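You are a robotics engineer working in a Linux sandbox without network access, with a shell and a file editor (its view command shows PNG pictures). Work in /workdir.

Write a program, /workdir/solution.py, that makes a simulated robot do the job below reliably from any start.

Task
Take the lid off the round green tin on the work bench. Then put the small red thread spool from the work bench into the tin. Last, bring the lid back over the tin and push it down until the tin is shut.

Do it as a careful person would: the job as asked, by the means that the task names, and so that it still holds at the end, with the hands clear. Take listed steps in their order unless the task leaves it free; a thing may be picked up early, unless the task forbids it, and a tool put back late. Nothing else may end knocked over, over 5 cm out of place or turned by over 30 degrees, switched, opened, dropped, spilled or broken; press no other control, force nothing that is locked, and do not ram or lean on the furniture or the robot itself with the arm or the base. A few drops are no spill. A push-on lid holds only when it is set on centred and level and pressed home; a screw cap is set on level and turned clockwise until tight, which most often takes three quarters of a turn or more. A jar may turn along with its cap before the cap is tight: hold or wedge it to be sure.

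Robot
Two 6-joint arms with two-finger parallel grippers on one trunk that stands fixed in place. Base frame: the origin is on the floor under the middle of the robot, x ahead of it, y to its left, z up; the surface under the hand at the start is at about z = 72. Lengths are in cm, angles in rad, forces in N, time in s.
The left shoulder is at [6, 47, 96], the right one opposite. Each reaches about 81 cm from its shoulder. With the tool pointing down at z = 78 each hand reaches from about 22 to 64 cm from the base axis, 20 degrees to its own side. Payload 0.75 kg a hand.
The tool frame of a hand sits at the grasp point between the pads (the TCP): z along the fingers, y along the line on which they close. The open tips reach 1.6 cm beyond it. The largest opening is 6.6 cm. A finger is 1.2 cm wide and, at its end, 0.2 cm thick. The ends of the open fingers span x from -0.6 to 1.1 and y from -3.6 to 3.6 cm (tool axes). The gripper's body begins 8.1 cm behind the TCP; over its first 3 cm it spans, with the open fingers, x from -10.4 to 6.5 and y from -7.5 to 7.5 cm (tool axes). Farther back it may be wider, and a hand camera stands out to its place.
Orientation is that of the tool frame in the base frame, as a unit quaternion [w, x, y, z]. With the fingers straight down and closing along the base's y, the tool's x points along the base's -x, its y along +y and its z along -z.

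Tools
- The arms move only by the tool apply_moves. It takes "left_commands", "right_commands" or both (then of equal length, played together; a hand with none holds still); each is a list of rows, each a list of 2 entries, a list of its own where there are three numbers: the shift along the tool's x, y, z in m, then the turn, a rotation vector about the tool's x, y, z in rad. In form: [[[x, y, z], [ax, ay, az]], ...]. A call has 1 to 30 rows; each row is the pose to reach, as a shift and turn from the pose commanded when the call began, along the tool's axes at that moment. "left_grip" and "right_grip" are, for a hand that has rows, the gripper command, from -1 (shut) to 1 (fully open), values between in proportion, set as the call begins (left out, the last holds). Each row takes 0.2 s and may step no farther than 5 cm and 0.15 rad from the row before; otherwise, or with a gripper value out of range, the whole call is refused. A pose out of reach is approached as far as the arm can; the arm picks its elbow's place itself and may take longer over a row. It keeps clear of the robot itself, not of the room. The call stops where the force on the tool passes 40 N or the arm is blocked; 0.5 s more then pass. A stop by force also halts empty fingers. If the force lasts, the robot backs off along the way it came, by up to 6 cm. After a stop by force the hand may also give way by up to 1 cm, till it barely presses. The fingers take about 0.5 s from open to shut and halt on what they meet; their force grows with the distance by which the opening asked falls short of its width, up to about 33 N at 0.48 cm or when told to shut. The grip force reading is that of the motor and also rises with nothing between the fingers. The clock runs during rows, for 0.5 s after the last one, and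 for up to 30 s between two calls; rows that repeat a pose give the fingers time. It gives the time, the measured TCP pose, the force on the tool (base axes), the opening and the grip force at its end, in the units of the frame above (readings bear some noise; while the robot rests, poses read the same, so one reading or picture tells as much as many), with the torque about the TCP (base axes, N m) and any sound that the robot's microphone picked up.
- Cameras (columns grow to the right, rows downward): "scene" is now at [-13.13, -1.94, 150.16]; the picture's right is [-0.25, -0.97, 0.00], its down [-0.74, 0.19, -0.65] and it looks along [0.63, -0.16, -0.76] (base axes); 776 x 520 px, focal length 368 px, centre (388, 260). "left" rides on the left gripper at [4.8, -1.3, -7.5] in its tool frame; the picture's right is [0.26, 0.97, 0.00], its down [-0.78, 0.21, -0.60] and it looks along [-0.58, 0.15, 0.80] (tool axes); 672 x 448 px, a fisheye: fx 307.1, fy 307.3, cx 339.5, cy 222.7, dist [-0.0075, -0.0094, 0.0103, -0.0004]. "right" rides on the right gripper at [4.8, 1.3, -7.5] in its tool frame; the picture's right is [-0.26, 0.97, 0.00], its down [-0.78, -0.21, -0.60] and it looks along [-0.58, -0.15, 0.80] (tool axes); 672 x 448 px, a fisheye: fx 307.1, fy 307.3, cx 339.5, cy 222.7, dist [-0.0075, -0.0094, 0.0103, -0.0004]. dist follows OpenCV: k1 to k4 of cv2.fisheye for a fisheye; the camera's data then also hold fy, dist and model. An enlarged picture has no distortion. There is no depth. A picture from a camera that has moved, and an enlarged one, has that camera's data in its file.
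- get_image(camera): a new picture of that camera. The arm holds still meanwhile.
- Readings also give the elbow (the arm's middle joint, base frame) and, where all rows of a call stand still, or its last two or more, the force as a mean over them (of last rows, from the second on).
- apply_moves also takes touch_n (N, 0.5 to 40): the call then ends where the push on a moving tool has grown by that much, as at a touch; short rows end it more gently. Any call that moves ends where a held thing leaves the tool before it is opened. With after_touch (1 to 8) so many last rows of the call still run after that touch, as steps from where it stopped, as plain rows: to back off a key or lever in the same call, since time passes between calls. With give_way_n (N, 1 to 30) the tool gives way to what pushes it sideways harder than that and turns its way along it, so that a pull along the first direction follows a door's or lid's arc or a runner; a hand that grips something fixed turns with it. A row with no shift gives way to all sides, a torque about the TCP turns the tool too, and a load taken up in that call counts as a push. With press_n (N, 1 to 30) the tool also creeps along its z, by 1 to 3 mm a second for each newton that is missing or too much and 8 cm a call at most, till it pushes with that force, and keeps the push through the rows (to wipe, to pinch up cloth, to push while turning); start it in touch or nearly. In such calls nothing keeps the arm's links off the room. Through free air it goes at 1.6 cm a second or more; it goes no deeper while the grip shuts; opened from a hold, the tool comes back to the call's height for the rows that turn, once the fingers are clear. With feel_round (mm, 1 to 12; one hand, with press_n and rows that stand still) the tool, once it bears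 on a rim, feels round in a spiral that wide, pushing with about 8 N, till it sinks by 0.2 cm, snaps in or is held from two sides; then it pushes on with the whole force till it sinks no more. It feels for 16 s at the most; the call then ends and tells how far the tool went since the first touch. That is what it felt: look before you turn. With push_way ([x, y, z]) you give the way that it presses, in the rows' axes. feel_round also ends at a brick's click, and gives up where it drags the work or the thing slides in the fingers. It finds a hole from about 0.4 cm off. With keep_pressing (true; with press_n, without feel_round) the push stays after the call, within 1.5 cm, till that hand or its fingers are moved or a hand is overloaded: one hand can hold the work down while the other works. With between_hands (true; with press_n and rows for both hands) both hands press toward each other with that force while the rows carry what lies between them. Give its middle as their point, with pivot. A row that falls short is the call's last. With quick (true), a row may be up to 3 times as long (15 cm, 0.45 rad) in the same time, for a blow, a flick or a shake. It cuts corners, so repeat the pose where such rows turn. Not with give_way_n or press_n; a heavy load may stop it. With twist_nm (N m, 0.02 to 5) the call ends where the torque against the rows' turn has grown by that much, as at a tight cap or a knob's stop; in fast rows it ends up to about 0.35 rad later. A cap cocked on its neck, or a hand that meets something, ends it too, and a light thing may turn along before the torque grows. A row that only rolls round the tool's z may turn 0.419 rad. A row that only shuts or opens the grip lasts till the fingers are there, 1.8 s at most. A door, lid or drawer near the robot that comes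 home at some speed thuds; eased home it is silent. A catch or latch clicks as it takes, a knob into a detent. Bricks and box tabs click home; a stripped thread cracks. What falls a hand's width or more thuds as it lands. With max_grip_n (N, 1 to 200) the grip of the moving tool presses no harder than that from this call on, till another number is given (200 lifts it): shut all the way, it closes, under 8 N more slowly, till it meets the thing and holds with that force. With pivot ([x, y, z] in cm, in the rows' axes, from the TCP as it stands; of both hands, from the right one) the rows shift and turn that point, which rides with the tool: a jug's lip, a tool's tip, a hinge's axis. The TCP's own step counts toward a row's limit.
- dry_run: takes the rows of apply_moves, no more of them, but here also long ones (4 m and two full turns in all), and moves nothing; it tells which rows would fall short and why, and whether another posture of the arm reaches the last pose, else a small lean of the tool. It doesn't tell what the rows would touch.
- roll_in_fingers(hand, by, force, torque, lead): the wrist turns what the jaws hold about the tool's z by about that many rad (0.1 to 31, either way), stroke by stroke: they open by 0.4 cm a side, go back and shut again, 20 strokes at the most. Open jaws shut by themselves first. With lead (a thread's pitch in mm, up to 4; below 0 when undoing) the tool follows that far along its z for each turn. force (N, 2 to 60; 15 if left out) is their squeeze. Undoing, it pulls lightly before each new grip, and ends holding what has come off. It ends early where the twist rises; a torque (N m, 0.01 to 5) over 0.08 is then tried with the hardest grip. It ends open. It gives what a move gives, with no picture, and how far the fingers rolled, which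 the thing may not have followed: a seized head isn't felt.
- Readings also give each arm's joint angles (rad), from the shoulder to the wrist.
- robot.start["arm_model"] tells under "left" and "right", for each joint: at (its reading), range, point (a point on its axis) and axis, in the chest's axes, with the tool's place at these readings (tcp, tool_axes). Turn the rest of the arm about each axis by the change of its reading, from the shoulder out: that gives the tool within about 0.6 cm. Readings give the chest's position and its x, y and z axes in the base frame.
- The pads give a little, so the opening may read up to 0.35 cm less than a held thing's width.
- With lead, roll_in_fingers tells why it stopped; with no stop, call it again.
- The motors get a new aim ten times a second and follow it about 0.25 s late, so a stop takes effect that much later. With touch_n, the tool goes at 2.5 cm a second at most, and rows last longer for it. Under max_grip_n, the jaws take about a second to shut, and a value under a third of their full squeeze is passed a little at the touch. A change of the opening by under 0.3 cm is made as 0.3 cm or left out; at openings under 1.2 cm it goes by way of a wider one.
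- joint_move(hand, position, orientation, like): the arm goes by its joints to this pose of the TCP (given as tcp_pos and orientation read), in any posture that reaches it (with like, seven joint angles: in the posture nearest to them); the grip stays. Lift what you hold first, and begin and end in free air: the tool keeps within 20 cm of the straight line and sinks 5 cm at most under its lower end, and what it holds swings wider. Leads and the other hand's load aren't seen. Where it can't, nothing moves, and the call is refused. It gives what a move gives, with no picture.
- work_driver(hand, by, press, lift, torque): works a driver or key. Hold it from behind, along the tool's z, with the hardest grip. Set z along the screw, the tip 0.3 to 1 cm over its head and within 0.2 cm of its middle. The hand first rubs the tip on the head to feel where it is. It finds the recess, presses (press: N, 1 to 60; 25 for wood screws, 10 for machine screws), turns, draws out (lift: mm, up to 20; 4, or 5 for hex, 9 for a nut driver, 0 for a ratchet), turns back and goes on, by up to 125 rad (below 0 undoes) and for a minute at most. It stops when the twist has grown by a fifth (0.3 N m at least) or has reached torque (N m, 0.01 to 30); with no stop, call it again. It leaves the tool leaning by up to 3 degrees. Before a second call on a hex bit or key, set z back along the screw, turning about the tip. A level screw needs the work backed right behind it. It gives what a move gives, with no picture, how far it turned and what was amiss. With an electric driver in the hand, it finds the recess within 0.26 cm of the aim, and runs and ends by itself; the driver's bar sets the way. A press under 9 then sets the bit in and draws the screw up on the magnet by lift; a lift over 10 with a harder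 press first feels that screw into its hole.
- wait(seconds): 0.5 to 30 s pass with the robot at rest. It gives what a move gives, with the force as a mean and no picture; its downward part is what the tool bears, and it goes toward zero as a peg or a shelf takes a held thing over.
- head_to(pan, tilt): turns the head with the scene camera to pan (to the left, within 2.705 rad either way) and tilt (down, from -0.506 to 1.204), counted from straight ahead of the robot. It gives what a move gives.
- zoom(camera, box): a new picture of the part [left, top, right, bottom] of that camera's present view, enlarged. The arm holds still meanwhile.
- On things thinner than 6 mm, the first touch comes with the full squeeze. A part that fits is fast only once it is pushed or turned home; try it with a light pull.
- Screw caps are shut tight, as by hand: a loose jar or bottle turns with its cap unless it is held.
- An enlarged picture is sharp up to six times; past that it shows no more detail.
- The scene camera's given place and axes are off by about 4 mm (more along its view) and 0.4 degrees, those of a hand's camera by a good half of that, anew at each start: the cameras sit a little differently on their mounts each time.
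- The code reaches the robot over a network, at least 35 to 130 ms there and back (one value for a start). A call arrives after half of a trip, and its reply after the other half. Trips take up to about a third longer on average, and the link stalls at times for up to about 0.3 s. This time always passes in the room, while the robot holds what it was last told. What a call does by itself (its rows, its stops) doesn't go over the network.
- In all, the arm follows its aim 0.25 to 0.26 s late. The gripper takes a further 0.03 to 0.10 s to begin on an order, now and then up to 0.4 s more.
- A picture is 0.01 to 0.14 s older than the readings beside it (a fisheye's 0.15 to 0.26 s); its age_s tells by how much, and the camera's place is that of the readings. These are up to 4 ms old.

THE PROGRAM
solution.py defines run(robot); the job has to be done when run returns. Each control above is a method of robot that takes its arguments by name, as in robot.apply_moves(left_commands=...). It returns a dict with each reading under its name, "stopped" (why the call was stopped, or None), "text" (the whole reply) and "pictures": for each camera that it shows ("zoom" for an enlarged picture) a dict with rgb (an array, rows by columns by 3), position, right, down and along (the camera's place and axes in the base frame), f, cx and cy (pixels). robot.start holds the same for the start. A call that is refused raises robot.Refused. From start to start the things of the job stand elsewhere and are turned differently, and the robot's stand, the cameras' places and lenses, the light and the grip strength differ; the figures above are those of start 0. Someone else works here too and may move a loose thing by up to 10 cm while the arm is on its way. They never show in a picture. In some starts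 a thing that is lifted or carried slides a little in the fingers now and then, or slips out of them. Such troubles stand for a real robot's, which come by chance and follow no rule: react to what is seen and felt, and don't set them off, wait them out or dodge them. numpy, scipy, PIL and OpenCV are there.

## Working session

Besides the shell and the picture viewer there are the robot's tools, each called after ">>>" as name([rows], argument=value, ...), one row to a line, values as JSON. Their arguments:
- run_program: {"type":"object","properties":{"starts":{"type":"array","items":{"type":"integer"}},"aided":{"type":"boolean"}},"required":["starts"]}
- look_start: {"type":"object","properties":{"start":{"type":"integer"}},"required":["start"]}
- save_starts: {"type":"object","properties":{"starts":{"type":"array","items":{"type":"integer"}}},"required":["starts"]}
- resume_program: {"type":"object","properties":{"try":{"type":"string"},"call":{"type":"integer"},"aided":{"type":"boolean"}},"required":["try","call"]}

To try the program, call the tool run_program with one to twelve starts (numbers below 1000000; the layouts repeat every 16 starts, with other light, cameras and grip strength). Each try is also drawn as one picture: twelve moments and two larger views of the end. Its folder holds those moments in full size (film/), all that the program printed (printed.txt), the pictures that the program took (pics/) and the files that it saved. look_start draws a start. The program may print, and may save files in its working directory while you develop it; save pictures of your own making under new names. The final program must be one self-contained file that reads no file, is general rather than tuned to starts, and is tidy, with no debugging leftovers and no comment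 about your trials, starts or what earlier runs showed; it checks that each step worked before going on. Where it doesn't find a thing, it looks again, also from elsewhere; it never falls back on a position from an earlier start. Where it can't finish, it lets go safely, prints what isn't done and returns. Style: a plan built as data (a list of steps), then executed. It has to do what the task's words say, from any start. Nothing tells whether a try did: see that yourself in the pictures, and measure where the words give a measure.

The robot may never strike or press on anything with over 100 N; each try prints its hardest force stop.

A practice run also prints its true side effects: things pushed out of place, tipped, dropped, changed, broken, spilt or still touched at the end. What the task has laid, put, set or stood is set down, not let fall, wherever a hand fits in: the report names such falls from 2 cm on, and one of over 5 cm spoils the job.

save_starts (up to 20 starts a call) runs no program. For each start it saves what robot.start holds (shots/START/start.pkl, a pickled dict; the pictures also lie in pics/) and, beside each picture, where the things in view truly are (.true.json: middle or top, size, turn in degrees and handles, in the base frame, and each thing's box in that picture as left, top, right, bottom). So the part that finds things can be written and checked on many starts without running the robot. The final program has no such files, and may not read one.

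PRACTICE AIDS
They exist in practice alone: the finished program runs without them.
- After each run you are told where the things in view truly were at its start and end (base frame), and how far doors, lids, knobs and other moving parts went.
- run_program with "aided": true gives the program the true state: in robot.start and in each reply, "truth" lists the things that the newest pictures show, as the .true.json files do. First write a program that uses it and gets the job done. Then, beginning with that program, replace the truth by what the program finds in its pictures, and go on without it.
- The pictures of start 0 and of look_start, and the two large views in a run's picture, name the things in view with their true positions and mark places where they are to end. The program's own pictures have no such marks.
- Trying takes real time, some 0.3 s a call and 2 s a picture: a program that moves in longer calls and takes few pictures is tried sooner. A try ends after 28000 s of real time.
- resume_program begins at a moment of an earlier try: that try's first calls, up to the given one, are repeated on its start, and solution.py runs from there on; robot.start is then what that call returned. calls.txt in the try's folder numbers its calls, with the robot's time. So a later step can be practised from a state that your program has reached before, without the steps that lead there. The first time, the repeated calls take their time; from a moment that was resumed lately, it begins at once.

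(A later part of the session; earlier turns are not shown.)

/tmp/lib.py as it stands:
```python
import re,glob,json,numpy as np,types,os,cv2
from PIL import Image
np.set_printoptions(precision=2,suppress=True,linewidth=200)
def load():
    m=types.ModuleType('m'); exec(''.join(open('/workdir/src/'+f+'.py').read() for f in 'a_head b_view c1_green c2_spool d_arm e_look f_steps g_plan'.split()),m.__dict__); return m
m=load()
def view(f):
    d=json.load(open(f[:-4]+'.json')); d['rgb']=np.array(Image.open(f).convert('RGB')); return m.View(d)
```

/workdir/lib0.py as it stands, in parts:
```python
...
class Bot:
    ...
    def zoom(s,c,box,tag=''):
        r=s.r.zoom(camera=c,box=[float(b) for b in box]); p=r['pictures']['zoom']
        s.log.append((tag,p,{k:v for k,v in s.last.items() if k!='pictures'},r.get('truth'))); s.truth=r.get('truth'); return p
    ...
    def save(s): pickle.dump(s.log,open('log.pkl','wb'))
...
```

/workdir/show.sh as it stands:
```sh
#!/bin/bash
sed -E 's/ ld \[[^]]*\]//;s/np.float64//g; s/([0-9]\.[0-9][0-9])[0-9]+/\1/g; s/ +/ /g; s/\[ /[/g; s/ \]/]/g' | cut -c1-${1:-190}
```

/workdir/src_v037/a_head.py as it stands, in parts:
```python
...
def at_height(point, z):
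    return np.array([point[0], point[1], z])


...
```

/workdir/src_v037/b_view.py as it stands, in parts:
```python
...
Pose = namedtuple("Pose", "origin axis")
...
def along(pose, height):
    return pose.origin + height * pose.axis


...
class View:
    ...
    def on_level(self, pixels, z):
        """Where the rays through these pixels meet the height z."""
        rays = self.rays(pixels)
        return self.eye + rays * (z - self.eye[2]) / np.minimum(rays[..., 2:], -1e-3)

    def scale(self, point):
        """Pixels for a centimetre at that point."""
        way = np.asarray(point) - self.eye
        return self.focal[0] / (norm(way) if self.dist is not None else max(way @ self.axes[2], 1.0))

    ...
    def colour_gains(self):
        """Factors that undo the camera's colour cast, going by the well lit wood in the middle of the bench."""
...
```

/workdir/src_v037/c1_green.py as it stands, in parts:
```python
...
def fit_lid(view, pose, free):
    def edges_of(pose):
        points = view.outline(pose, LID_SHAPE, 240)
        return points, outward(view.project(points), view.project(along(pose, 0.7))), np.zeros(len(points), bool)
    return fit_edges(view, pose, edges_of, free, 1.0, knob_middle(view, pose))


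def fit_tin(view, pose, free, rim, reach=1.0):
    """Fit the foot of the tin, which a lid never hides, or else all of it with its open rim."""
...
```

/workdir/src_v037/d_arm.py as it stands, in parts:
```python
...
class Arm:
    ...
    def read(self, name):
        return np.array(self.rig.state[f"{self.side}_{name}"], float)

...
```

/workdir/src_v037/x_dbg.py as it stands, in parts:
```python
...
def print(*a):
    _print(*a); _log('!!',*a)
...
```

>>> run_program(starts=[312,313,314,315,316,317,318,319,320,321,322,323])

```text
start 312: the program ran to its end; ended at 169 s after 129 calls; force stops 0; side effects: none; picture: runs/037_start312/film.png
truly, at the start (base frame, cm): biscuit tin middle [41.9, -11.7, 76.2], turned -92.0 degrees; thread spool middle [34.6, 12.2, 74.1], turned -22.0 degrees; lid middle [41.9, -11.7, 80.8], turned -92.0 degrees; long wound shuttle middle [57.3, 10.7, 72.7], turned -91.0 degrees; kitchen scale tare button middle [55.3, -35.8, 73.9], slid to -0.0 (shut 0.0, open 0.2); weaving comb middle [65.3, 7.6, 72.5], turned -99.0 degrees
truly, at the end (base frame, cm): biscuit tin middle [41.7, -11.9, 76.2], turned -92.0 degrees; thread spool middle [41.4, -12.5, 74.5], turned -33.0 degrees; lid middle [41.7, -11.9, 80.8], turned -89.0 degrees; kitchen scale tare button middle [55.3, -35.8, 73.9], slid to -0.0 (shut 0.0, open 0.2)
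truly, parts that move: kitchen scale tare button slides from 0 (shut) to 2 (open) mm: -0 at the start, -0 to -0 on the way, -0 at the end; top left pedestal drawer slides from 0 (shut) to 425 (open) mm: 0 at the start, 0 to 0 on the way, 0 at the end; second left pedestal drawer slides from 0 (shut) to 425 (open) mm: 0 at the start, 0 to 0 on the way, 0 at the end; top right pedestal drawer slides from 0 (shut) to 425 (open) mm: 0 at the start, 0 to 0 on the way, 0 at the end
Done: the spool is in the tin and the tin is shut.

start 313: the program ran to its end; ended at 114 s after 96 calls; force stops 0; side effects: none; picture: runs/037_start313/film.png
truly, at the start (base frame, cm): biscuit tin middle [40.9, -0.8, 76.2], turned -87.0 degrees; thread spool middle [29.8, 16.4, 74.1], turned 155.0 degrees; lid middle [40.9, -0.8, 80.8], turned -87.0 degrees; long wound shuttle middle [54.3, 22.8, 72.7], turned -86.0 degrees; kitchen scale tare button middle [56.4, -23.6, 73.9], slid to -0.0 (shut 0.0, open 0.2)
truly, at the end (base frame, cm): biscuit tin middle [40.8, -1.1, 76.2], turned -87.0 degrees; thread spool middle [39.6, -0.2, 74.5], turned 155.0 degrees; long wound shuttle middle [54.3, 22.8, 72.7], turned -86.0 degrees; kitchen scale tare button middle [56.4, -23.6, 73.9], slid to -0.0 (shut 0.0, open 0.2)
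truly, parts that move: kitchen scale tare button slides from 0 (shut) to 2 (open) mm: -0 at the start, -0 to -0 on the way, -0 at the end; top left pedestal drawer slides from 0 (shut) to 425 (open) mm: 0 at the start, 0 to 0 on the way, 0 at the end; top right pedestal drawer slides from 0 (shut) to 425 (open) mm: 0 at the start, 0 to 0 on the way, 0 at the end; second right pedestal drawer slides from 0 (shut) to 425 (open) mm: 0 at the start, 0 to 0 on the way, 0 at the end
Done: the spool is in the tin and the tin is shut.

start 314: the program ran to its end; ended at 149 s after 121 calls; force stops 0; side effects: none; picture: runs/037_start314/film.png
truly, at the start (base frame, cm): biscuit tin middle [45.5, -10.1, 76.2], turned -89.0 degrees; thread spool middle [35.8, 15.0, 74.1], turned -117.0 degrees; lid middle [45.5, -10.1, 80.8], turned -89.0 degrees; long wound shuttle middle [59.4, 13.2, 72.7], turned -87.0 degrees; weaving comb middle [67.6, 10.7, 72.5], turned -96.0 degrees
truly, at the end (base frame, cm): biscuit tin middle [45.3, -10.2, 76.2], turned -89.0 degrees; thread spool middle [45.6, -10.5, 74.5], turned -127.0 degrees; lid middle [45.3, -10.2, 80.8], turned -89.0 degrees; kitchen scale tare button middle [60.4, -33.3, 73.9], slid to -0.0 (shut 0.0, open 0.2)
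truly, parts that move: kitchen scale tare button slides from 0 (shut) to 2 (open) mm: -0 at the start, -0 to -0 on the way, -0 at the end; top left pedestal drawer slides from 0 (shut) to 425 (open) mm: 0 at the start, 0 to 0 on the way, 0 at the end; second left pedestal drawer slides from 0 (shut) to 425 (open) mm: 0 at the start, 0 to 0 on the way, 0 at the end; top right pedestal drawer slides from 0 (shut) to 425 (open) mm: 0 at the start, 0 to 0 on the way, 0 at the end; second right pedestal drawer slides from 0 (shut) to 425 (open) mm: 0 at the start, 0 to 0 on the way, 0 at the end
Done: the spool is in the tin and the tin is shut.

start 315: the program ran to its end; ended at 121 s after 97 calls; force stops 0; side effects: none; picture: runs/037_start315/film.png
truly, at the start (base frame, cm): biscuit tin middle [37.1, -1.8, 76.2], turned -90.0 degrees; thread spool middle [30.0, 12.1, 74.1], turned 120.0 degrees; lid middle [37.1, -1.8, 80.8], turned -90.0 degrees; long wound shuttle middle [51.4, 21.3, 72.7], turned -88.0 degrees; weaving comb middle [59.6, 18.6, 72.5], turned -97.0 degrees; kitchen scale tare button middle [51.6, -25.2, 73.9], slid to -0.0 (shut 0.0, open 0.2); kitchen scale middle [60.2, -19.7, 72.9], turned -90.0 degrees; pick-up stick middle [67.1, 22.8, 72.2], turned -92.0 degrees; threading hook middle [58.8, 41.2, 72.4], turned -78.0 degrees; warp stick middle [72.7, 22.4, 72.1], turned -89.0 degrees
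truly, at the end (base frame, cm): biscuit tin middle [37.0, -1.8, 76.2], turned -90.0 degrees; thread spool middle [36.3, -1.4, 74.5], turned 117.0 degrees; kitchen scale tare button middle [51.6, -25.2, 73.9], slid to -0.0 (shut 0.0, open 0.2); long wound shuttle middle [51.4, 21.3, 72.7], turned -88.0 degrees; threading hook middle [58.8, 41.2, 72.4], turned -78.0 degrees; lid middle [37.0, -1.8, 80.8], turned -89.0 degrees
truly, parts that move: kitchen scale tare button slides from 0 (shut) to 2 (open) mm: -0 at the start, -0 to -0 on the way, -0 at the end
Done: the spool is in the tin and the tin is shut.

start 316: the program ran to its end; ended at 145 s after 117 calls; force stops 0; side effects: none; picture: runs/037_start316/film.png
truly, at the start (base frame, cm): biscuit tin middle [41.6, -6.5, 76.2], turned -94.0 degrees; thread spool middle [44.8, 22.0, 74.1], turned -17.0 degrees; lid middle [41.6, -6.5, 80.8], turned -94.0 degrees; long wound shuttle middle [57.8, 15.3, 72.7], turned -93.0 degrees; weaving comb middle [65.7, 12.0, 72.5], turned -101.0 degrees
truly, at the end (base frame, cm): biscuit tin middle [41.7, -6.7, 76.2], turned -94.0 degrees; thread spool middle [41.4, -7.2, 74.5], turned -39.0 degrees; kitchen scale tare button middle [54.2, -31.1, 73.9], slid to -0.0 (shut 0.0, open 0.2); lid middle [41.7, -6.7, 80.8], turned -94.0 degrees
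truly, parts that move: kitchen scale tare button slides from 0 (shut) to 2 (open) mm: -0 at the start, -0 to -0 on the way, -0 at the end; top left pedestal drawer slides from 0 (shut) to 425 (open) mm: 0 at the start, 0 to 0 on the way, 0 at the end; second left pedestal drawer slides from 0 (shut) to 425 (open) mm: 0 at the start, 0 to 0 on the way, 0 at the end
Done: the spool is in the tin and the tin is shut.

start 317: the program ran to its end; ended at 115 s after 95 calls; force stops 0; side effects: none; picture: runs/037_start317/film.png
truly, at the start (base frame, cm): biscuit tin middle [40.1, -6.5, 76.2], turned -95.0 degrees; thread spool middle [42.6, 9.5, 74.1], turned -115.0 degrees; lid middle [40.1, -6.5, 80.8], turned -95.0 degrees; long wound shuttle middle [56.4, 15.3, 72.7], turned -93.0 degrees; weaving comb middle [64.3, 11.9, 72.5], turned -102.0 degrees; kitchen scale tare button middle [52.5, -31.1, 73.9], slid to -0.0 (shut 0.0, open 0.2)
truly, at the end (base frame, cm): biscuit tin middle [40.2, -6.6, 76.2], turned -95.0 degrees; thread spool middle [38.6, -3.4, 74.5], turned -126.0 degrees; kitchen scale tare button middle [52.5, -31.1, 73.9], slid to -0.0 (shut 0.0, open 0.2); lid middle [40.2, -6.6, 80.8], turned -93.0 degrees
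truly, parts that move: kitchen scale tare button slides from 0 (shut) to 2 (open) mm: -0 at the start, -0 to -0 on the way, -0 at the end; top left pedestal drawer slides from 0 (shut) to 425 (open) mm: 0 at the start, 0 to 0 on the way, 0 at the end
Done: the spool is in the tin and the tin is shut.

start 318: the program ran to its end; ended at 160 s after 125 calls; force stops 0; side effects: none; picture: runs/037_start318/film.png
truly, at the start (base frame, cm): biscuit tin middle [46.5, -7.9, 76.2], turned -84.0 degrees; thread spool middle [46.0, 16.6, 74.1], turned 153.0 degrees; lid middle [46.5, -7.9, 80.8], turned -84.0 degrees; long wound shuttle middle [58.5, 16.5, 72.7], turned -82.0 degrees; weaving comb middle [66.9, 14.7, 72.5], turned -91.0 degrees; kitchen scale tare button middle [63.4, -29.7, 73.9], slid to -0.0 (shut 0.0, open 0.2)
truly, at the end (base frame, cm): biscuit tin middle [46.3, -8.1, 76.2], turned -84.0 degrees; thread spool middle [46.0, -8.1, 74.5], turned 134.0 degrees; lid middle [46.3, -8.1, 80.8], turned -81.0 degrees
truly, parts that move: kitchen scale tare button slides from 0 (shut) to 2 (open) mm: -0 at the start, -0 to -0 on the way, -0 at the end; top left pedestal drawer slides from 0 (shut) to 425 (open) mm: 0 at the start, 0 to 0 on the way, 0 at the end; top right pedestal drawer slides from 0 (shut) to 425 (open) mm: 0 at the start, 0 to 0 on the way, 0 at the end; second right pedestal drawer slides from 0 (shut) to 425 (open) mm: 0 at the start, 0 to 0 on the way, 0 at the end; second left pedestal drawer slides from 0 (shut) to 425 (open) mm: 0 at the start, 0 to 0 on the way, 0 at the end
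Done: the spool is in the tin and the tin is shut.

start 319: the program ran to its end; ended at 113 s after 96 calls; force stops 0; side effects: none; picture: runs/037_start319/film.png
truly, at the start (base frame, cm): biscuit tin middle [38.6, -4.3, 76.2], turned -89.0 degrees; thread spool middle [29.2, 20.4, 74.1], turned 28.0 degrees; lid middle [38.6, -4.3, 80.8], turned -89.0 degrees; long wound shuttle middle [52.5, 19.1, 72.7], turned -87.0 degrees; kitchen scale tare button middle [53.6, -27.4, 73.9], slid to -0.0 (shut 0.0, open 0.2); weaving comb middle [60.7, 16.6, 72.5], turned -96.0 degrees; kitchen scale middle [62.0, -21.7, 72.9], turned -89.0 degrees; threading hook middle [59.5, 39.2, 72.4], turned -77.0 degrees
truly, at the end (base frame, cm): biscuit tin middle [38.6, -4.2, 76.2], turned -88.0 degrees; thread spool middle [38.6, -4.0, 74.5], turned 16.0 degrees; kitchen scale tare button middle [53.6, -27.4, 73.9], slid to -0.0 (shut 0.0, open 0.2); lid middle [38.6, -4.2, 80.8], turned -88.0 degrees; threading hook middle [59.5, 39.2, 72.4], turned -77.0 degrees; long wound shuttle middle [52.5, 19.1, 72.7], turned -87.0 degrees
truly, parts that move: kitchen scale tare button slides from 0 (shut) to 2 (open) mm: -0 at the start, -0 to -0 on the way, -0 at the end
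Done: the spool is in the tin and the tin is shut.

start 320: the program ran to its end; ended at 122 s after 100 calls; force stops 0; side effects: none; picture: runs/037_start320/film.png
truly, at the start (base frame, cm): biscuit tin middle [38.2, 0.7, 76.2], turned -90.0 degrees; thread spool middle [46.4, 23.2, 74.1], turned 87.0 degrees; lid middle [38.2, 0.7, 80.8], turned -90.0 degrees; kitchen scale tare button middle [52.7, -22.7, 73.9], slid to -0.0 (shut 0.0, open 0.2); long wound shuttle middle [52.5, 23.8, 72.7], turned -88.0 degrees
truly, at the end (base frame, cm): biscuit tin middle [38.2, 0.7, 76.2], turned -90.0 degrees; thread spool middle [37.3, 1.6, 74.5], turned 61.0 degrees; kitchen scale tare button middle [52.7, -22.7, 73.9], slid to -0.0 (shut 0.0, open 0.2); long wound shuttle middle [52.5, 23.8, 72.7], turned -88.0 degrees; threading hook middle [59.9, 43.7, 72.4], turned -78.0 degrees
truly, parts that move: kitchen scale tare button slides from 0 (shut) to 2 (open) mm: -0 at the start, -0 to -0 on the way, -0 at the end
Done: the spool is in the tin and the tin is shut.

start 321: the program ran to its end; ended at 170 s after 134 calls; force stops 0; side effects: none; picture: runs/037_start321/film.png
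truly, at the start (base frame, cm): biscuit tin middle [46.4, -10.2, 76.2], turned -83.0 degrees; thread spool middle [46.2, 10.1, 74.1], turned 159.0 degrees; lid middle [46.4, -10.2, 80.8], turned -83.0 degrees; long wound shuttle middle [58.0, 14.4, 72.7], turned -82.0 degrees; weaving comb middle [66.4, 12.7, 72.5], turned -90.0 degrees
truly, at the end (base frame, cm): biscuit tin middle [46.5, -10.3, 76.2], turned -83.0 degrees; thread spool middle [46.3, -10.3, 74.5], turned 171.0 degrees; lid middle [46.5, -10.3, 80.8], turned -82.0 degrees
truly, parts that move: kitchen scale tare button slides from 0 (shut) to 2 (open) mm: -0 at the start, -0 to -0 on the way, -0 at the end; top left pedestal drawer slides from 0 (shut) to 425 (open) mm: 0 at the start, 0 to 0 on the way, 0 at the end; top right pedestal drawer slides from 0 (shut) to 425 (open) mm: 0 at the start, 0 to 0 on the way, 0 at the end; second right pedestal drawer slides from 0 (shut) to 425 (open) mm: 0 at the start, 0 to 0 on the way, 0 at the end; second left pedestal drawer slides from 0 (shut) to 425 (open) mm: 0 at the start, 0 to 0 on the way, 0 at the end
Trying to put the spool into the tin: the spool has moved.
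Done: the spool is in the tin and the tin is shut.

start 322: the program ran to its end; ended at 116 s after 96 calls; force stops 0; side effects: none; picture: runs/037_start322/film.png
truly, at the start (base frame, cm): biscuit tin middle [39.5, -7.6, 76.2], turned -94.0 degrees; thread spool middle [27.9, 10.6, 74.1], turned -32.0 degrees; lid middle [39.5, -7.6, 80.8], turned -94.0 degrees; long wound shuttle middle [55.5, 14.4, 72.7], turned -92.0 degrees; kitchen scale tare button middle [52.3, -32.0, 73.9], slid to -0.0 (shut 0.0, open 0.2); weaving comb middle [63.4, 11.1, 72.5], turned -101.0 degrees; kitchen scale middle [61.3, -27.1, 72.9], turned -94.0 degrees; threading hook middle [64.3, 33.7, 72.4], turned -82.0 degrees; pick-up stick middle [71.2, 14.8, 72.2], turned -96.0 degrees
truly, at the end (base frame, cm): biscuit tin middle [39.5, -7.6, 76.2], turned -94.0 degrees; thread spool middle [39.5, -8.1, 74.5], turned -55.0 degrees; kitchen scale tare button middle [52.3, -32.0, 73.9], slid to -0.0 (shut 0.0, open 0.2); lid middle [39.5, -7.6, 80.8], turned -93.0 degrees
truly, parts that move: kitchen scale tare button slides from 0 (shut) to 2 (open) mm: -0 at the start, -0 to -0 on the way, -0 at the end; top left pedestal drawer slides from 0 (shut) to 425 (open) mm: 0 at the start, 0 to 0 on the way, 0 at the end
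Done: the spool is in the tin and the tin is shut.

start 323: the program ran to its end; ended at 120 s after 99 calls; force stops 0; side effects: none; picture: runs/037_start323/film.png
truly, at the start (base frame, cm): biscuit tin middle [43.5, -0.8, 76.2], turned -84.0 degrees; thread spool middle [45.8, 16.1, 74.1], turned 55.0 degrees; lid middle [43.5, -0.8, 80.8], turned -84.0 degrees; long wound shuttle middle [55.3, 23.6, 72.7], turned -82.0 degrees; kitchen scale tare button middle [60.4, -22.6, 73.9], slid to -0.0 (shut 0.0, open 0.2); weaving comb middle [63.7, 21.9, 72.5], turned -91.0 degrees; kitchen scale middle [68.3, -16.1, 72.9], turned -84.0 degrees
truly, at the end (base frame, cm): biscuit tin middle [43.5, -0.8, 76.2], turned -84.0 degrees; thread spool middle [42.7, -0.3, 74.5], turned 42.0 degrees; long wound shuttle middle [55.3, 23.6, 72.7], turned -82.0 degrees
truly, parts that move: kitchen scale tare button slides from 0 (shut) to 2 (open) mm: -0 at the start, -0 to -0 on the way, -0 at the end; top left pedestal drawer slides from 0 (shut) to 425 (open) mm: 0 at the start, 0 to 0 on the way, 0 at the end; second left pedestal drawer slides from 0 (shut) to 425 (open) mm: 0 at the start, 0 to 0 on the way, 0 at the end; top right pedestal drawer slides from 0 (shut) to 425 (open) mm: 0 at the start, 0 to 0 on the way, 0 at the end; second right pedestal drawer slides from 0 (shut) to 425 (open) mm: 0 at the start, 0 to 0 on the way, 0 at the end
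Done: the spool is in the tin and the tin is shut.
```

```bash
cat > /tmp/endcheck.py <<'E'
exec(open('/tmp/lib.py').read())
import sys
cols=[]
for d in sys.argv[1:]:
    zs=sorted(glob.glob(f'/workdir/runs/{d}/pics/*zoom.png')); g=view(f'/workdir/runs/{d}/pics/000_scene.png').colour_gains()
    close=[f for f in zs if abs(view(f).size[0]/view(f).scale(view(f).on_level(view(f).size/2,75))-42)<5]
    col=[];out=[]
    for f in (close[0],close[-1]):
        v=view(f); col.append(cv2.resize(v.rgb[:,130:-130],(300,302),interpolation=cv2.INTER_AREA).astype(np.uint8)); v.rgb=(v.rgb*g).astype(np.float32)
        c=m.at_height(v.on_level(v.size/2,75),72); tin=m.fit_tin(v,m.Pose(c,m.UP),2,False,1.5).pose
        lid=m.fit_lid(v,m.Pose(m.along(tin,m.LID_SEAT),m.UP),2).pose; out.append((lid.origin-tin.origin)[:2])
    print(d,os.path.basename(close[-1]),'apparent shift of lid against tin, end minus start',out[1]-out[0])
    cols.append(np.vstack(col))
Image.fromarray(np.hstack(cols)).save('/tmp/m.png')
E
python3 /tmp/endcheck.py 037_start313 037_start320 037_start323 034_start304 034_start307
```

```text
037_start313 114_zoom.png apparent shift of lid against tin, end minus start [0.   0.01]
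037_start320 119_zoom.png apparent shift of lid against tin, end minus start [ 0.   -0.01]
037_start323 117_zoom.png apparent shift of lid against tin, end minus start [-0.  0.]
034_start304 114_zoom.png apparent shift of lid against tin, end minus start [-0. -0.]
034_start307 117_zoom.png apparent shift of lid against tin, end minus start [0.   0.01]
```

View /tmp/m.png

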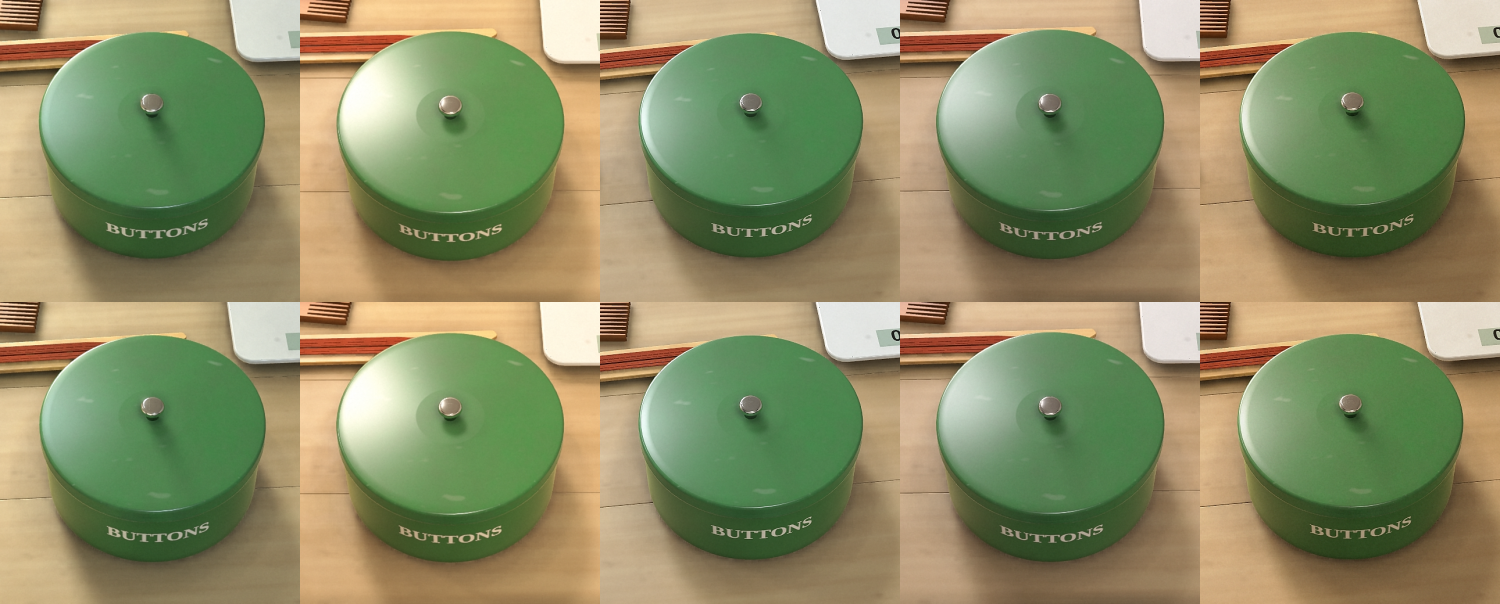

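>>> run_program(starts=[324,325,326,327,328,329,330,331,332,333,334,335])

```text
start 324: the program ran to its end; ended at 149 s after 118 calls; force stops 0; side effects: none; picture: runs/038_start324/film.png
truly, at the start (base frame, cm): biscuit tin middle [40.8, -3.4, 76.2], turned -85.0 degrees; thread spool middle [38.0, 33.0, 74.1], turned 18.0 degrees; lid middle [40.8, -3.4, 80.8], turned -85.0 degrees; kitchen scale tare button middle [57.1, -25.7, 73.9], slid to -0.0 (shut 0.0, open 0.2); long wound shuttle middle [53.4, 20.7, 72.7], turned -84.0 degrees; kitchen scale middle [65.2, -19.5, 72.9], turned -85.0 degrees; weaving comb middle [61.8, 18.7, 72.5], turned -92.0 degrees; threading hook middle [59.3, 41.1, 72.4], turned -73.0 degrees
truly, at the end (base frame, cm): biscuit tin middle [40.9, -3.4, 76.2], turned -85.0 degrees; thread spool middle [40.6, -9.0, 74.5], turned -16.0 degrees; kitchen scale tare button middle [57.1, -25.7, 73.9], slid to -0.0 (shut 0.0, open 0.2); long wound shuttle middle [53.4, 20.7, 72.7], turned -84.0 degrees; threading hook middle [59.3, 41.1, 72.4], turned -73.0 degrees; lid middle [40.9, -3.4, 80.8], turned -84.0 degrees
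truly, parts that move: kitchen scale tare button slides from 0 (shut) to 2 (open) mm: -0 at the start, -0 to -0 on the way, -0 at the end; top left pedestal drawer slides from 0 (shut) to 425 (open) mm: 0 at the start, 0 to 0 on the way, 0 at the end; top right pedestal drawer slides from 0 (shut) to 425 (open) mm: 0 at the start, 0 to 0 on the way, 0 at the end; second right pedestal drawer slides from 0 (shut) to 425 (open) mm: 0 at the start, 0 to 0 on the way, 0 at the end
Trying to shut the tin: the lid slipped out of the fingers.
Done: the spool is in the tin and the tin is shut.

start 325: the program ran to its end; ended at 127 s after 98 calls; force stops 0; side effects: none; picture: runs/038_start325/film.png
truly, at the start (base frame, cm): biscuit tin middle [40.8, -3.9, 76.2], turned -87.0 degrees; thread spool middle [46.3, 19.4, 74.1], turned 44.0 degrees; lid middle [40.8, -3.9, 80.8], turned -87.0 degrees; kitchen scale tare button middle [56.5, -26.5, 73.9], slid to -0.0 (shut 0.0, open 0.2); kitchen scale middle [64.8, -20.5, 72.9], turned -87.0 degrees; long wound shuttle middle [53.9, 19.9, 72.7], turned -85.0 degrees
truly, at the end (base frame, cm): biscuit tin middle [40.9, -3.8, 76.2], turned -87.0 degrees; thread spool middle [40.8, -4.0, 74.5], turned 23.0 degrees; kitchen scale tare button middle [56.5, -26.5, 73.9], slid to -0.0 (shut 0.0, open 0.2); lid middle [40.9, -3.8, 80.8], turned -86.0 degrees; threading hook middle [60.2, 40.2, 72.4], turned -75.0 degrees; long wound shuttle middle [53.9, 19.9, 72.7], turned -85.0 degrees
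truly, parts that move: kitchen scale tare button slides from 0 (shut) to 2 (open) mm: -0 at the start, -0 to -0 on the way, -0 at the end; top left pedestal drawer slides from 0 (shut) to 425 (open) mm: 0 at the start, 0 to 0 on the way, 0 at the end; top right pedestal drawer slides from 0 (shut) to 425 (open) mm: 0 at the start, 0 to 0 on the way, 0 at the end; second right pedestal drawer slides from 0 (shut) to 425 (open) mm: 0 at the start, 0 to 0 on the way, 0 at the end
Done: the spool is in the tin and the tin is shut.

start 326: the program ran to its end; ended at 117 s after 95 calls; force stops 0; side effects: none; picture: runs/038_start326/film.png
truly, at the start (base frame, cm): biscuit tin middle [39.5, -7.4, 76.2], turned -87.0 degrees; thread spool middle [35.7, 19.2, 74.1], turned 26.0 degrees; lid middle [39.5, -7.4, 80.8], turned -87.0 degrees; long wound shuttle middle [52.9, 16.3, 72.7], turned -86.0 degrees; kitchen scale tare button middle [55.0, -30.2, 73.9], slid to -0.0 (shut 0.0, open 0.2); kitchen scale middle [63.3, -24.3, 72.9], turned -87.0 degrees; weaving comb middle [61.2, 14.0, 72.5], turned -94.0 degrees
truly, at the end (base frame, cm): biscuit tin middle [39.5, -7.3, 76.2], turned -87.0 degrees; thread spool middle [38.9, -7.0, 74.5], turned 9.0 degrees; lid middle [39.5, -7.3, 80.8], turned -84.0 degrees; kitchen scale tare button middle [55.0, -30.2, 73.9], slid to -0.0 (shut 0.0, open 0.2); threading hook middle [59.5, 36.5, 72.4], turned -75.0 degrees
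truly, parts that move: kitchen scale tare button slides from 0 (shut) to 2 (open) mm: -0 at the start, -0 to -0 on the way, -0 at the end; top right pedestal drawer slides from 0 (shut) to 425 (open) mm: 0 at the start, 0 to 0 on the way, 0 at the end
Done: the spool is in the tin and the tin is shut.

start 327: the program ran to its end; ended at 162 s after 134 calls; force stops 0; side effects: none; picture: runs/038_start327/film.png
truly, at the start (base frame, cm): biscuit tin middle [46.4, -7.1, 76.2], turned -91.0 degrees; thread spool middle [36.6, 19.6, 74.1], turned 5.0 degrees; lid middle [46.4, -7.1, 80.8], turned -91.0 degrees; long wound shuttle middle [61.4, 15.6, 72.7], turned -90.0 degrees; kitchen scale tare button middle [60.2, -30.9, 73.9], slid to -0.0 (shut 0.0, open 0.2); weaving comb middle [69.5, 12.7, 72.5], turned -98.0 degrees
truly, at the end (base frame, cm): biscuit tin middle [46.2, -7.2, 76.2], turned -91.0 degrees; thread spool middle [46.1, -7.6, 74.5], turned -1.0 degrees; lid middle [46.2, -7.2, 80.8], turned -90.0 degrees; kitchen scale tare button middle [60.2, -30.9, 73.9], slid to -0.0 (shut 0.0, open 0.2)
truly, parts that move: kitchen scale tare button slides from 0 (shut) to 2 (open) mm: -0 at the start, -0 to -0 on the way, -0 at the end; top left pedestal drawer slides from 0 (shut) to 425 (open) mm: 0 at the start, 0 to 0 on the way, 0 at the end; second left pedestal drawer slides from 0 (shut) to 425 (open) mm: 0 at the start, 0 to 0 on the way, 0 at the end; top right pedestal drawer slides from 0 (shut) to 425 (open) mm: 0 at the start, 0 to 0 on the way, 0 at the end; second right pedestal drawer slides from 0 (shut) to 425 (open) mm: 0 at the start, 0 to 0 on the way, 0 at the end
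Trying to put the spool into the tin: the spool has moved.
Done: the spool is in the tin and the tin is shut.

start 328: the program ran to its end; ended at 152 s after 120 calls; force stops 0; side effects: none; picture: runs/038_start328/film.png
truly, at the start (base frame, cm): biscuit tin middle [41.9, -11.7, 76.2], turned -92.0 degrees; thread spool middle [34.6, 12.2, 74.1], turned -22.0 degrees; lid middle [41.9, -11.7, 80.8], turned -92.0 degrees; long wound shuttle middle [57.3, 10.7, 72.7], turned -91.0 degrees
truly, at the end (base frame, cm): biscuit tin middle [41.9, -11.7, 76.2], turned -92.0 degrees; thread spool middle [41.6, -12.2, 74.5], turned -35.0 degrees; lid middle [41.9, -11.7, 80.8], turned -91.0 degrees; kitchen scale tare button middle [55.3, -35.8, 73.9], slid to -0.0 (shut 0.0, open 0.2)
truly, parts that move: kitchen scale tare button slides from 0 (shut) to 2 (open) mm: -0 at the start, -0 to -0 on the way, -0 at the end; top left pedestal drawer slides from 0 (shut) to 425 (open) mm: 0 at the start, 0 to 0 on the way, 0 at the end; top right pedestal drawer slides from 0 (shut) to 425 (open) mm: 0 at the start, 0 to 0 on the way, 0 at the end
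Done: the spool is in the tin and the tin is shut.

start 329: the program ran to its end; ended at 119 s after 98 calls; force stops 0; side effects: none; picture: runs/038_start329/film.png
truly, at the start (base frame, cm): biscuit tin middle [40.9, -0.8, 76.2], turned -87.0 degrees; thread spool middle [29.8, 16.4, 74.1], turned 155.0 degrees; lid middle [40.9, -0.8, 80.8], turned -87.0 degrees; kitchen scale tare button middle [56.4, -23.6, 73.9], slid to -0.0 (shut 0.0, open 0.2); kitchen scale middle [64.8, -17.7, 72.9], turned -87.0 degrees; long wound shuttle middle [54.3, 22.8, 72.7], turned -86.0 degrees
truly, at the end (base frame, cm): biscuit tin middle [41.0, -0.9, 76.2], turned -87.0 degrees; thread spool middle [39.8, 0.1, 74.5], turned 155.0 degrees; long wound shuttle middle [54.3, 22.8, 72.7], turned -86.0 degrees; kitchen scale tare button middle [56.4, -23.6, 73.9], slid to -0.0 (shut 0.0, open 0.2)
truly, parts that move: kitchen scale tare button slides from 0 (shut) to 2 (open) mm: -0 at the start, -0 to -0 on the way, -0 at the end; top left pedestal drawer slides from 0 (shut) to 425 (open) mm: 0 at the start, 0 to 0 on the way, 0 at the end; top right pedestal drawer slides from 0 (shut) to 425 (open) mm: 0 at the start, 0 to 0 on the way, 0 at the end; second right pedestal drawer slides from 0 (shut) to 425 (open) mm: 0 at the start, 0 to 0 on the way, 0 at the end
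Done: the spool is in the tin and the tin is shut.

start 330: the program ran to its end; ended at 170 s after 134 calls; force stops 0; side effects: none; picture: runs/038_start330/film.png
truly, at the start (base frame, cm): biscuit tin middle [45.5, -10.1, 76.2], turned -89.0 degrees; thread spool middle [35.8, 15.0, 74.1], turned -117.0 degrees; lid middle [45.5, -10.1, 80.8], turned -89.0 degrees; kitchen scale tare button middle [60.4, -33.3, 73.9], slid to -0.0 (shut 0.0, open 0.2); kitchen scale middle [68.9, -27.6, 72.9], turned -89.0 degrees
truly, at the end (base frame, cm): biscuit tin middle [45.4, -10.2, 76.2], turned -89.0 degrees; thread spool middle [45.8, -10.3, 74.5], turned -125.0 degrees; lid middle [45.4, -10.2, 80.8], turned -88.0 degrees; kitchen scale tare button middle [60.4, -33.3, 73.9], slid to -0.0 (shut 0.0, open 0.2)
truly, parts that move: kitchen scale tare button slides from 0 (shut) to 2 (open) mm: -0 at the start, -0 to -0 on the way, -0 at the end; top left pedestal drawer slides from 0 (shut) to 425 (open) mm: 0 at the start, 0 to 0 on the way, 0 at the end; second left pedestal drawer slides from 0 (shut) to 425 (open) mm: 0 at the start, 0 to 0 on the way, 0 at the end; top right pedestal drawer slides from 0 (shut) to 425 (open) mm: 0 at the start, 0 to 0 on the way, 0 at the end; second right pedestal drawer slides from 0 (shut) to 425 (open) mm: 0 at the start, 0 to 0 on the way, 0 at the end
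Trying to put the spool into the tin: the hand's camera does not show the spool.
Done: the spool is in the tin and the tin is shut.

start 331: the program ran to its end; ended at 180 s after 142 calls; force stops 0; side effects: none; picture: runs/038_start331/film.png
truly, at the start (base frame, cm): biscuit tin middle [37.1, -1.8, 76.2], turned -90.0 degrees; thread spool middle [30.0, 12.1, 74.1], turned 120.0 degrees; lid middle [37.1, -1.8, 80.8], turned -90.0 degrees; kitchen scale tare button middle [51.6, -25.2, 73.9], slid to -0.0 (shut 0.0, open 0.2); long wound shuttle middle [51.4, 21.3, 72.7], turned -88.0 degrees; kitchen scale middle [60.2, -19.7, 72.9], turned -90.0 degrees; weaving comb middle [59.6, 18.6, 72.5], turned -97.0 degrees
truly, at the end (base frame, cm): biscuit tin middle [37.2, -1.8, 76.2], turned -89.0 degrees; thread spool middle [36.3, -0.8, 74.5], turned 119.0 degrees; kitchen scale tare button middle [51.6, -25.2, 73.9], slid to -0.0 (shut 0.0, open 0.2); long wound shuttle middle [51.4, 21.3, 72.7], turned -88.0 degrees; threading hook middle [58.8, 41.2, 72.4], turned -78.0 degrees; lid middle [37.2, -1.8, 80.8], turned -87.0 degrees
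truly, parts that move: kitchen scale tare button slides from 0 (shut) to 2 (open) mm: -0 at the start, -0 to -0 on the way, -0 at the end
Trying to shut the tin: the lid slipped out of the fingers.
Trying to shut the tin: the lid slipped out of the fingers.
Done: the spool is in the tin and the tin is shut.

start 332: the program ran to its end; ended at 116 s after 96 calls; force stops 0; side effects: none; picture: runs/038_start332/film.png
truly, at the start (base frame, cm): biscuit tin middle [41.6, -6.5, 76.2], turned -94.0 degrees; thread spool middle [44.8, 22.0, 74.1], turned -17.0 degrees; lid middle [41.6, -6.5, 80.8], turned -94.0 degrees
truly, at the end (base frame, cm): biscuit tin middle [41.5, -6.7, 76.2], turned -94.0 degrees; thread spool middle [41.4, -6.0, 74.5], turned -45.0 degrees; kitchen scale tare button middle [54.2, -31.1, 73.9], slid to -0.0 (shut 0.0, open 0.2); lid middle [41.5, -6.7, 80.8], turned -95.0 degrees
truly, parts that move: kitchen scale tare button slides from 0 (shut) to 2 (open) mm: -0 at the start, -0 to -0 on the way, -0 at the end; top left pedestal drawer slides from 0 (shut) to 425 (open) mm: 0 at the start, 0 to 0 on the way, 0 at the end; second left pedestal drawer slides from 0 (shut) to 425 (open) mm: 0 at the start, 0 to 0 on the way, 0 at the end
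Done: the spool is in the tin and the tin is shut.

start 333: the program ran to its end; ended at 137 s after 114 calls; force stops 0; side effects: none; picture: runs/038_start333/film.png
truly, at the start (base frame, cm): biscuit tin middle [40.1, -6.5, 76.2], turned -95.0 degrees; thread spool middle [42.6, 9.5, 74.1], turned -115.0 degrees; lid middle [40.1, -6.5, 80.8], turned -95.0 degrees; long wound shuttle middle [56.4, 15.3, 72.7], turned -93.0 degrees; kitchen scale tare button middle [52.5, -31.1, 73.9], slid to -0.0 (shut 0.0, open 0.2); weaving comb middle [64.3, 11.9, 72.5], turned -102.0 degrees; kitchen scale middle [61.6, -26.3, 72.9], turned -95.0 degrees
truly, at the end (base frame, cm): biscuit tin middle [40.2, -6.4, 76.2], turned -94.0 degrees; thread spool middle [39.9, -5.0, 74.5], turned -124.0 degrees; kitchen scale tare button middle [52.5, -31.1, 73.9], slid to -0.0 (shut 0.0, open 0.2); lid middle [40.2, -6.4, 80.8], turned -93.0 degrees
truly, parts that move: kitchen scale tare button slides from 0 (shut) to 2 (open) mm: -0 at the start, -0 to -0 on the way, -0 at the end; top left pedestal drawer slides from 0 (shut) to 425 (open) mm: 0 at the start, 0 to 0 on the way, 0 at the end
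Trying to shut the tin: the lid slipped out of the fingers.
Done: the spool is in the tin and the tin is shut.

start 334: the program ran to its end; ended at 160 s after 122 calls; force stops 0; side effects: none; picture: runs/038_start334/film.png
truly, at the start (base frame, cm): biscuit tin middle [46.5, -7.9, 76.2], turned -84.0 degrees; thread spool middle [46.0, 16.6, 74.1], turned 153.0 degrees; lid middle [46.5, -7.9, 80.8], turned -84.0 degrees; long wound shuttle middle [58.5, 16.5, 72.7], turned -82.0 degrees
truly, at the end (base frame, cm): biscuit tin middle [46.4, -8.0, 76.2], turned -84.0 degrees; thread spool middle [46.0, -8.0, 74.5], turned 121.0 degrees; lid middle [46.4, -8.0, 80.8], turned -81.0 degrees
truly, parts that move: kitchen scale tare button slides from 0 (shut) to 2 (open) mm: -0 at the start, -0 to -0 on the way, -0 at the end; top left pedestal drawer slides from 0 (shut) to 425 (open) mm: 0 at the start, 0 to 0 on the way, 0 at the end; top right pedestal drawer slides from 0 (shut) to 425 (open) mm: 0 at the start, 0 to 0 on the way, 0 at the end; second right pedestal drawer slides from 0 (shut) to 425 (open) mm: 0 at the start, 0 to 0 on the way, 0 at the end; second left pedestal drawer slides from 0 (shut) to 425 (open) mm: 0 at the start, 0 to 0 on the way, 0 at the end
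Done: the spool is in the tin and the tin is shut.

start 335: the program ran to its end; ended at 118 s after 95 calls; force stops 0; side effects: none; picture: runs/038_start335/film.png
truly, at the start (base frame, cm): biscuit tin middle [38.6, -4.3, 76.2], turned -89.0 degrees; thread spool middle [29.2, 20.4, 74.1], turned 28.0 degrees; lid middle [38.6, -4.3, 80.8], turned -89.0 degrees; kitchen scale tare button middle [53.6, -27.4, 73.9], slid to -0.0 (shut 0.0, open 0.2); kitchen scale middle [62.0, -21.7, 72.9], turned -89.0 degrees; long wound shuttle middle [52.5, 19.1, 72.7], turned -87.0 degrees
truly, at the end (base frame, cm): biscuit tin middle [38.6, -4.5, 76.2], turned -88.0 degrees; thread spool middle [38.0, -3.2, 74.5], turned 19.0 degrees; kitchen scale tare button middle [53.6, -27.4, 73.9], slid to -0.0 (shut 0.0, open 0.2); lid middle [38.6, -4.5, 80.8], turned -88.0 degrees; threading hook middle [59.5, 39.2, 72.4], turned -77.0 degrees; long wound shuttle middle [52.5, 19.1, 72.7], turned -87.0 degrees
truly, parts that move: kitchen scale tare button slides from 0 (shut) to 2 (open) mm: -0 at the start, -0 to -0 on the way, -0 at the end
Done: the spool is in the tin and the tin is shut.
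```

```bash
cd /workdir/runs; for d in 035_start129 035_start139 036_start143 033_start121 033_start123; do echo "#### $d"; grep -v "^  \*" $d/dbg.txt | grep -B6 -A2 "slipped" | ../show.sh 400 | sed -E 's/ T\[.*//; s/ cam \[.*//' | cut -c1-210; done; echo; for d in 035_* 036_*; do echo -n "$d "; grep -A12 "grip r\|grip l" $d/dbg.txt >/dev/null; awk '/== grip_lid/{f=1} f&&/knob in hand/{printf "%s ", $0; f=0}' $d/dbg.txt | sed -E 's/ cam \[[^]]*\]//g; s/ +knob in hand//g'; grep -c slipped $d/dbg.txt; done
```

```text
#### 035_start129
 92 move r t 121.5 p [46. -33.89 78.35] e [-0.13 0.02 -0.17] F [-11 -4 4] o 4.44 L[45.8 -34.1 72.02]/0
 94 move r t 123.1 p [46.15 -33.97 76.02] e [-0.07 0. 0.01] F [2 1 6] o 4.44 L[45.8 -34.1 72.02]/0
 96 grip r t 125.0 p [46.2 -33.99 75.97] F [5 2 8] o 2.0 L[45.8 -34.1 72.02]/0
 knob in hand [0.5 0.01 0.74]
== set_lid_on_tin
 98 move r t 127.7 p [46.08 -34. 78.51] e [-0.08 0.01 0.04] F [-6 -1 -1] o 0.0 stopped in row 5 (right hand): the held thing left the tool; L[45.5 -34.2 72.02]/0
!! Trying to shut the tin: the lid slipped out of the fingers.
 99 grip r t 129.7 p [46.12 -33.99 78.54] F [6 2 1] o 4.56 L[45.5 -34.2 72.02]/0
 100 move r t 131.6 p [45.92 -34.06 88.74] e [-0.2 -0.07 -0.26] F [0 0 -10] o 4.56 L[45.5 -34.2 72.02]/0
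#### 035_start139
 74 nudge r t 92.1 p [37.23 -27.81 75.63] e [-0.04 -0. -0.03] F [-9 -7 6] o 4.6 L[37. -28.1 72.02]/0
 75 grip r t 93.7 p [37.21 -27.69 75.61] F [-8 -5 6] o 1.98 L[37. -28. 72.02]/0
 knob in hand [0.39 0.01 0.41]
== set_lid_on_tin
 77 move r t 96.0 p [37.17 -27.7 78.22] e [0. -0.04 0.11] F [0 0 -11] o 1.96 L[36.9 -28. 74.62]/1
 78 move r t 98.2 p [37.18 -27.53 84.62] e [0.16 0.07 -2.23] F [1 0 1] o 0.0 stopped in row 6 (right hand): the held thing left the tool; L[37.6 -28.8 72.02]/0
!! Trying to shut the tin: the lid slipped out of the fingers.
 79 grip r t 99.8 p [37.21 -27.57 84.62] F [1 1 0] o 4.55 L[37.6 -28.8 72.02]/0
 80 move r t 101.0 p [36.97 -27.66 88.73] e [-0.24 -0.09 -0.27] F [-1 -2 -10] o 4.55 L[37.6 -28.8 72.02]/0
#### 036_start143
== set_lid_on_tin
 76 move r t 92.5 p [38.55 -27.61 78.25] e [0.06 0.06 0.11] F [-2 -1 -11] o 1.99 L[38. -27.6 74.62]/0
 77 move r t 94.6 p [38.62 -27.54 86.78] e [-0.05 0.01 0.02] F [0 -1 -11] o 1.99 L[38.1 -27.6 83.22]/0
 knob in hand [0.59 -0.06 0.47]
-- hang_lid_over_tin
 79 move r t 97.9 p [38.79 -7.62 86.01] e [-0.31 -3.27 -0.31] F [1 2 0] o 0.0 stopped in row 10 (right hand): the held thing left the tool; L[37.5 -17.1 77.12]/32
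!! Trying to shut the tin: the lid slipped out of the fingers.
 80 grip r t 99.5 p [38.8 -7.63 86.01] F [1 0 0] o 4.56 L[37.5 -17.1 77.12]/32
 81 move r t 100.6 p [38.7 -7.74 88.75] e [-0.1 -0.11 -0.25] F [-1 0 -8] o 4.56 L[37.5 -17.1 77.12]/32
#### 033_start121
 73 nudge r t 86.3 p [41.18 -24.86 75.98] e [0.07 0.11 0.05] F [-4 -1 4] o 4.6 L[40.9 -25.5 72.02]/0
 74 grip r t 87.9 p [41.1 -24.92 75.9] F [-1 -2 6] o 2.0 L[40.8 -25.5 72.02]/0
 knob in hand [0.51 -0.03 0.46]
== set_lid_on_tin
 76 move r t 89.8 p [41.11 -25.02 78.51] e [0.1 -0. 0.11] F [11 7 -10] o 2.0 L[40.9 -25.6 74.62]/0
 77 move r t 92.2 p [40.82 -25.52 87.16] e [0.03 -0.16 -0.1] F [0 -1 1] o 0.0 stopped in row 8 (right hand): the held thing left the tool; L[40.8 -26.1 72.02]/0
!! Trying to shut the tin: the lid slipped out of the fingers.
 78 grip r t 93.8 p [40.82 -25.53 87.16] F [0 -1 0] o 4.56 L[40.8 -26.1 72.02]/0
 79 move r t 94.9 p [40.77 -25.58 88.92] e [-0.05 -0.05 -0.08] F [0 -2 -10] o 4.56 L[40.8 -26.1 72.02]/0
#### 033_start123
 73 move r t 92.4 p [37.48 -26.79 76.04] e [0.16 0.07 0.01] F [2 2 4] o 4.62 L[36.9 -27.1 72.02]/0
 75 nudge r t 93.9 p [37.25 -26.82 75.73] e [0.02 -0.01 0.03] F [-3 -3 3] o 4.62 L[36.9 -27.1 72.02]/0
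 76 grip r t 95.6 p [37.18 -26.81 75.72] F [-5 -4 5] o 2.02 L[36.9 -27.1 72.02]/0
 knob in hand [0.43 0.02 0.57]
== set_lid_on_tin
 78 move r t 98.2 p [37.24 -26.79 78.54] e [0.11 -0.01 0.32] F [2 1 0] o 0.0 stopped in row 5 (right hand): the held thing left the tool; L[36.9 -27.1 72.02]/0
!! Trying to shut the tin: the lid slipped out of the fingers.
 79 grip r t 99.9 p [37.19 -26.74 78.54] F [3 3 1] o 4.57 L[36.9 -27.1 72.02]/0
 80 move r t 102.0 p [37.04 -26.78 88.92] e [-0.15 -0.04 -0.08] F [-1 1 -9] o 4.57 L[36.9 -27.1 72.02]/0

035_start129  [0.73 0.04 0.57] [0.5  0.01 0.74] [0.52 0.03 0.32] 1
035_start130  [0.44 0.02 0.58] [ 0.37 -0.02  0.71] 0
035_start131  [ 0.35 -0.02  0.54] [0.56 0.   0.8 ] 0
035_start132  [ 0.4  -0.02  0.52] [ 0.59 -0.04  0.67] 0
035_start133  [0.53 0.02 0.33] [ 0.46 -0.01  0.33] 0
035_start134  [ 0.54 -0.01  0.62] [ 0.36 -0.03  0.34] 0
035_start135  [0.77 0.01 0.76] [ 0.35 -0.03  0.92] 0
035_start136  [ 0.45 -0.01  0.73] [ 0.46 -0.03  0.59] 0
035_start137  [0.66 0.02 0.53] [ 0.35 -0.01  0.36] 0
035_start138  [0.31 0.02 0.66] [0.26 0.05 0.75] 0
035_start139  [0.56 0.01 0.58] [0.39 0.01 0.41] [ 0.55 -0.03  0.72] 1
035_start310  [0.37 0.01 0.63] [0.57 0.03 0.73] 0
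036_start140  [ 0.48 -0.01  0.71] [ 0.42 -0.02  0.68] 0
036_start141  [ 0.57 -0.03  0.82] [ 0.38 -0.04  0.86] 0
036_start142  [ 0.42 -0.01  0.68] [ 0.42 -0.02  0.74] 0
036_start143  [ 0.65 -0.06  0.6 ] [ 0.65 -0.06  0.47] [ 0.56 -0.06  0.56] 1
036_start144  [0.44 0.02 0.35] [ 0.63 -0.    0.65] 0
036_start145  [ 0.35 -0.01  0.72] [0.53 0.   0.31] 0
036_start146  [0.57 0.02 0.73] [0.36 0.01 0.48] 0
036_start147  [0.41 0.03 0.6 ] [ 0.5  -0.02  0.78] 0
036_start148  [ 0.55 -0.03  0.43] [0.57 0.02 0.81] 0
036_start149  [ 0.58 -0.02  0.61] [ 0.5  -0.03  0.42] 0
036_start150  [ 0.46 -0.03  0.63] [ 0.59 -0.02  0.75] 0
036_start151  [0.38 0.01 0.79] [ 0.48 -0.01  0.55] 0
```

```bash
cd /workdir/runs; python3 /tmp/endcheck.py 038_start329; ls 038_start331/pics | grep -v json | tail -32 | tr '\n' ' '; python3 - <<'E'
import glob
from PIL import Image, ImageDraw
fs=sorted(glob.glob('038_start331/pics/*.png'))[-29:-5]
M=Image.new('RGB',(6*300,4*200))
for i,f in enumerate(fs):
    im=Image.open(f).convert('RGB').resize((300,200)); ImageDraw.Draw(im).text((2,2),f.split('/')[-1],fill=(255,255,0)); M.paste(im,((i%6)*300,(i//6)*200))
M.save('/tmp/m.png')
E
```

```text
038_start329 116_zoom.png apparent shift of lid against tin, end minus start [0. 0.]
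061_left.png 063_zoom.png 064_left.png 076_zoom.png 077_zoom.png 078_zoom.png 081_right.png 084_right.png 086_right.png 089_right.png 096_zoom.png 097_zoom.png 098_zoom.png 102_right.png 104_right.png 107_right.png 110_right.png 114_right.png 120_zoom.png 121_zoom.png 122_zoom.png 125_right.png 128_right.png 130_right.png 133_right.png 137_right.png 139_right.png 140_zoom.png 147_right.png 165_zoom.png 166_zoom.png 167_zoom.png 
```

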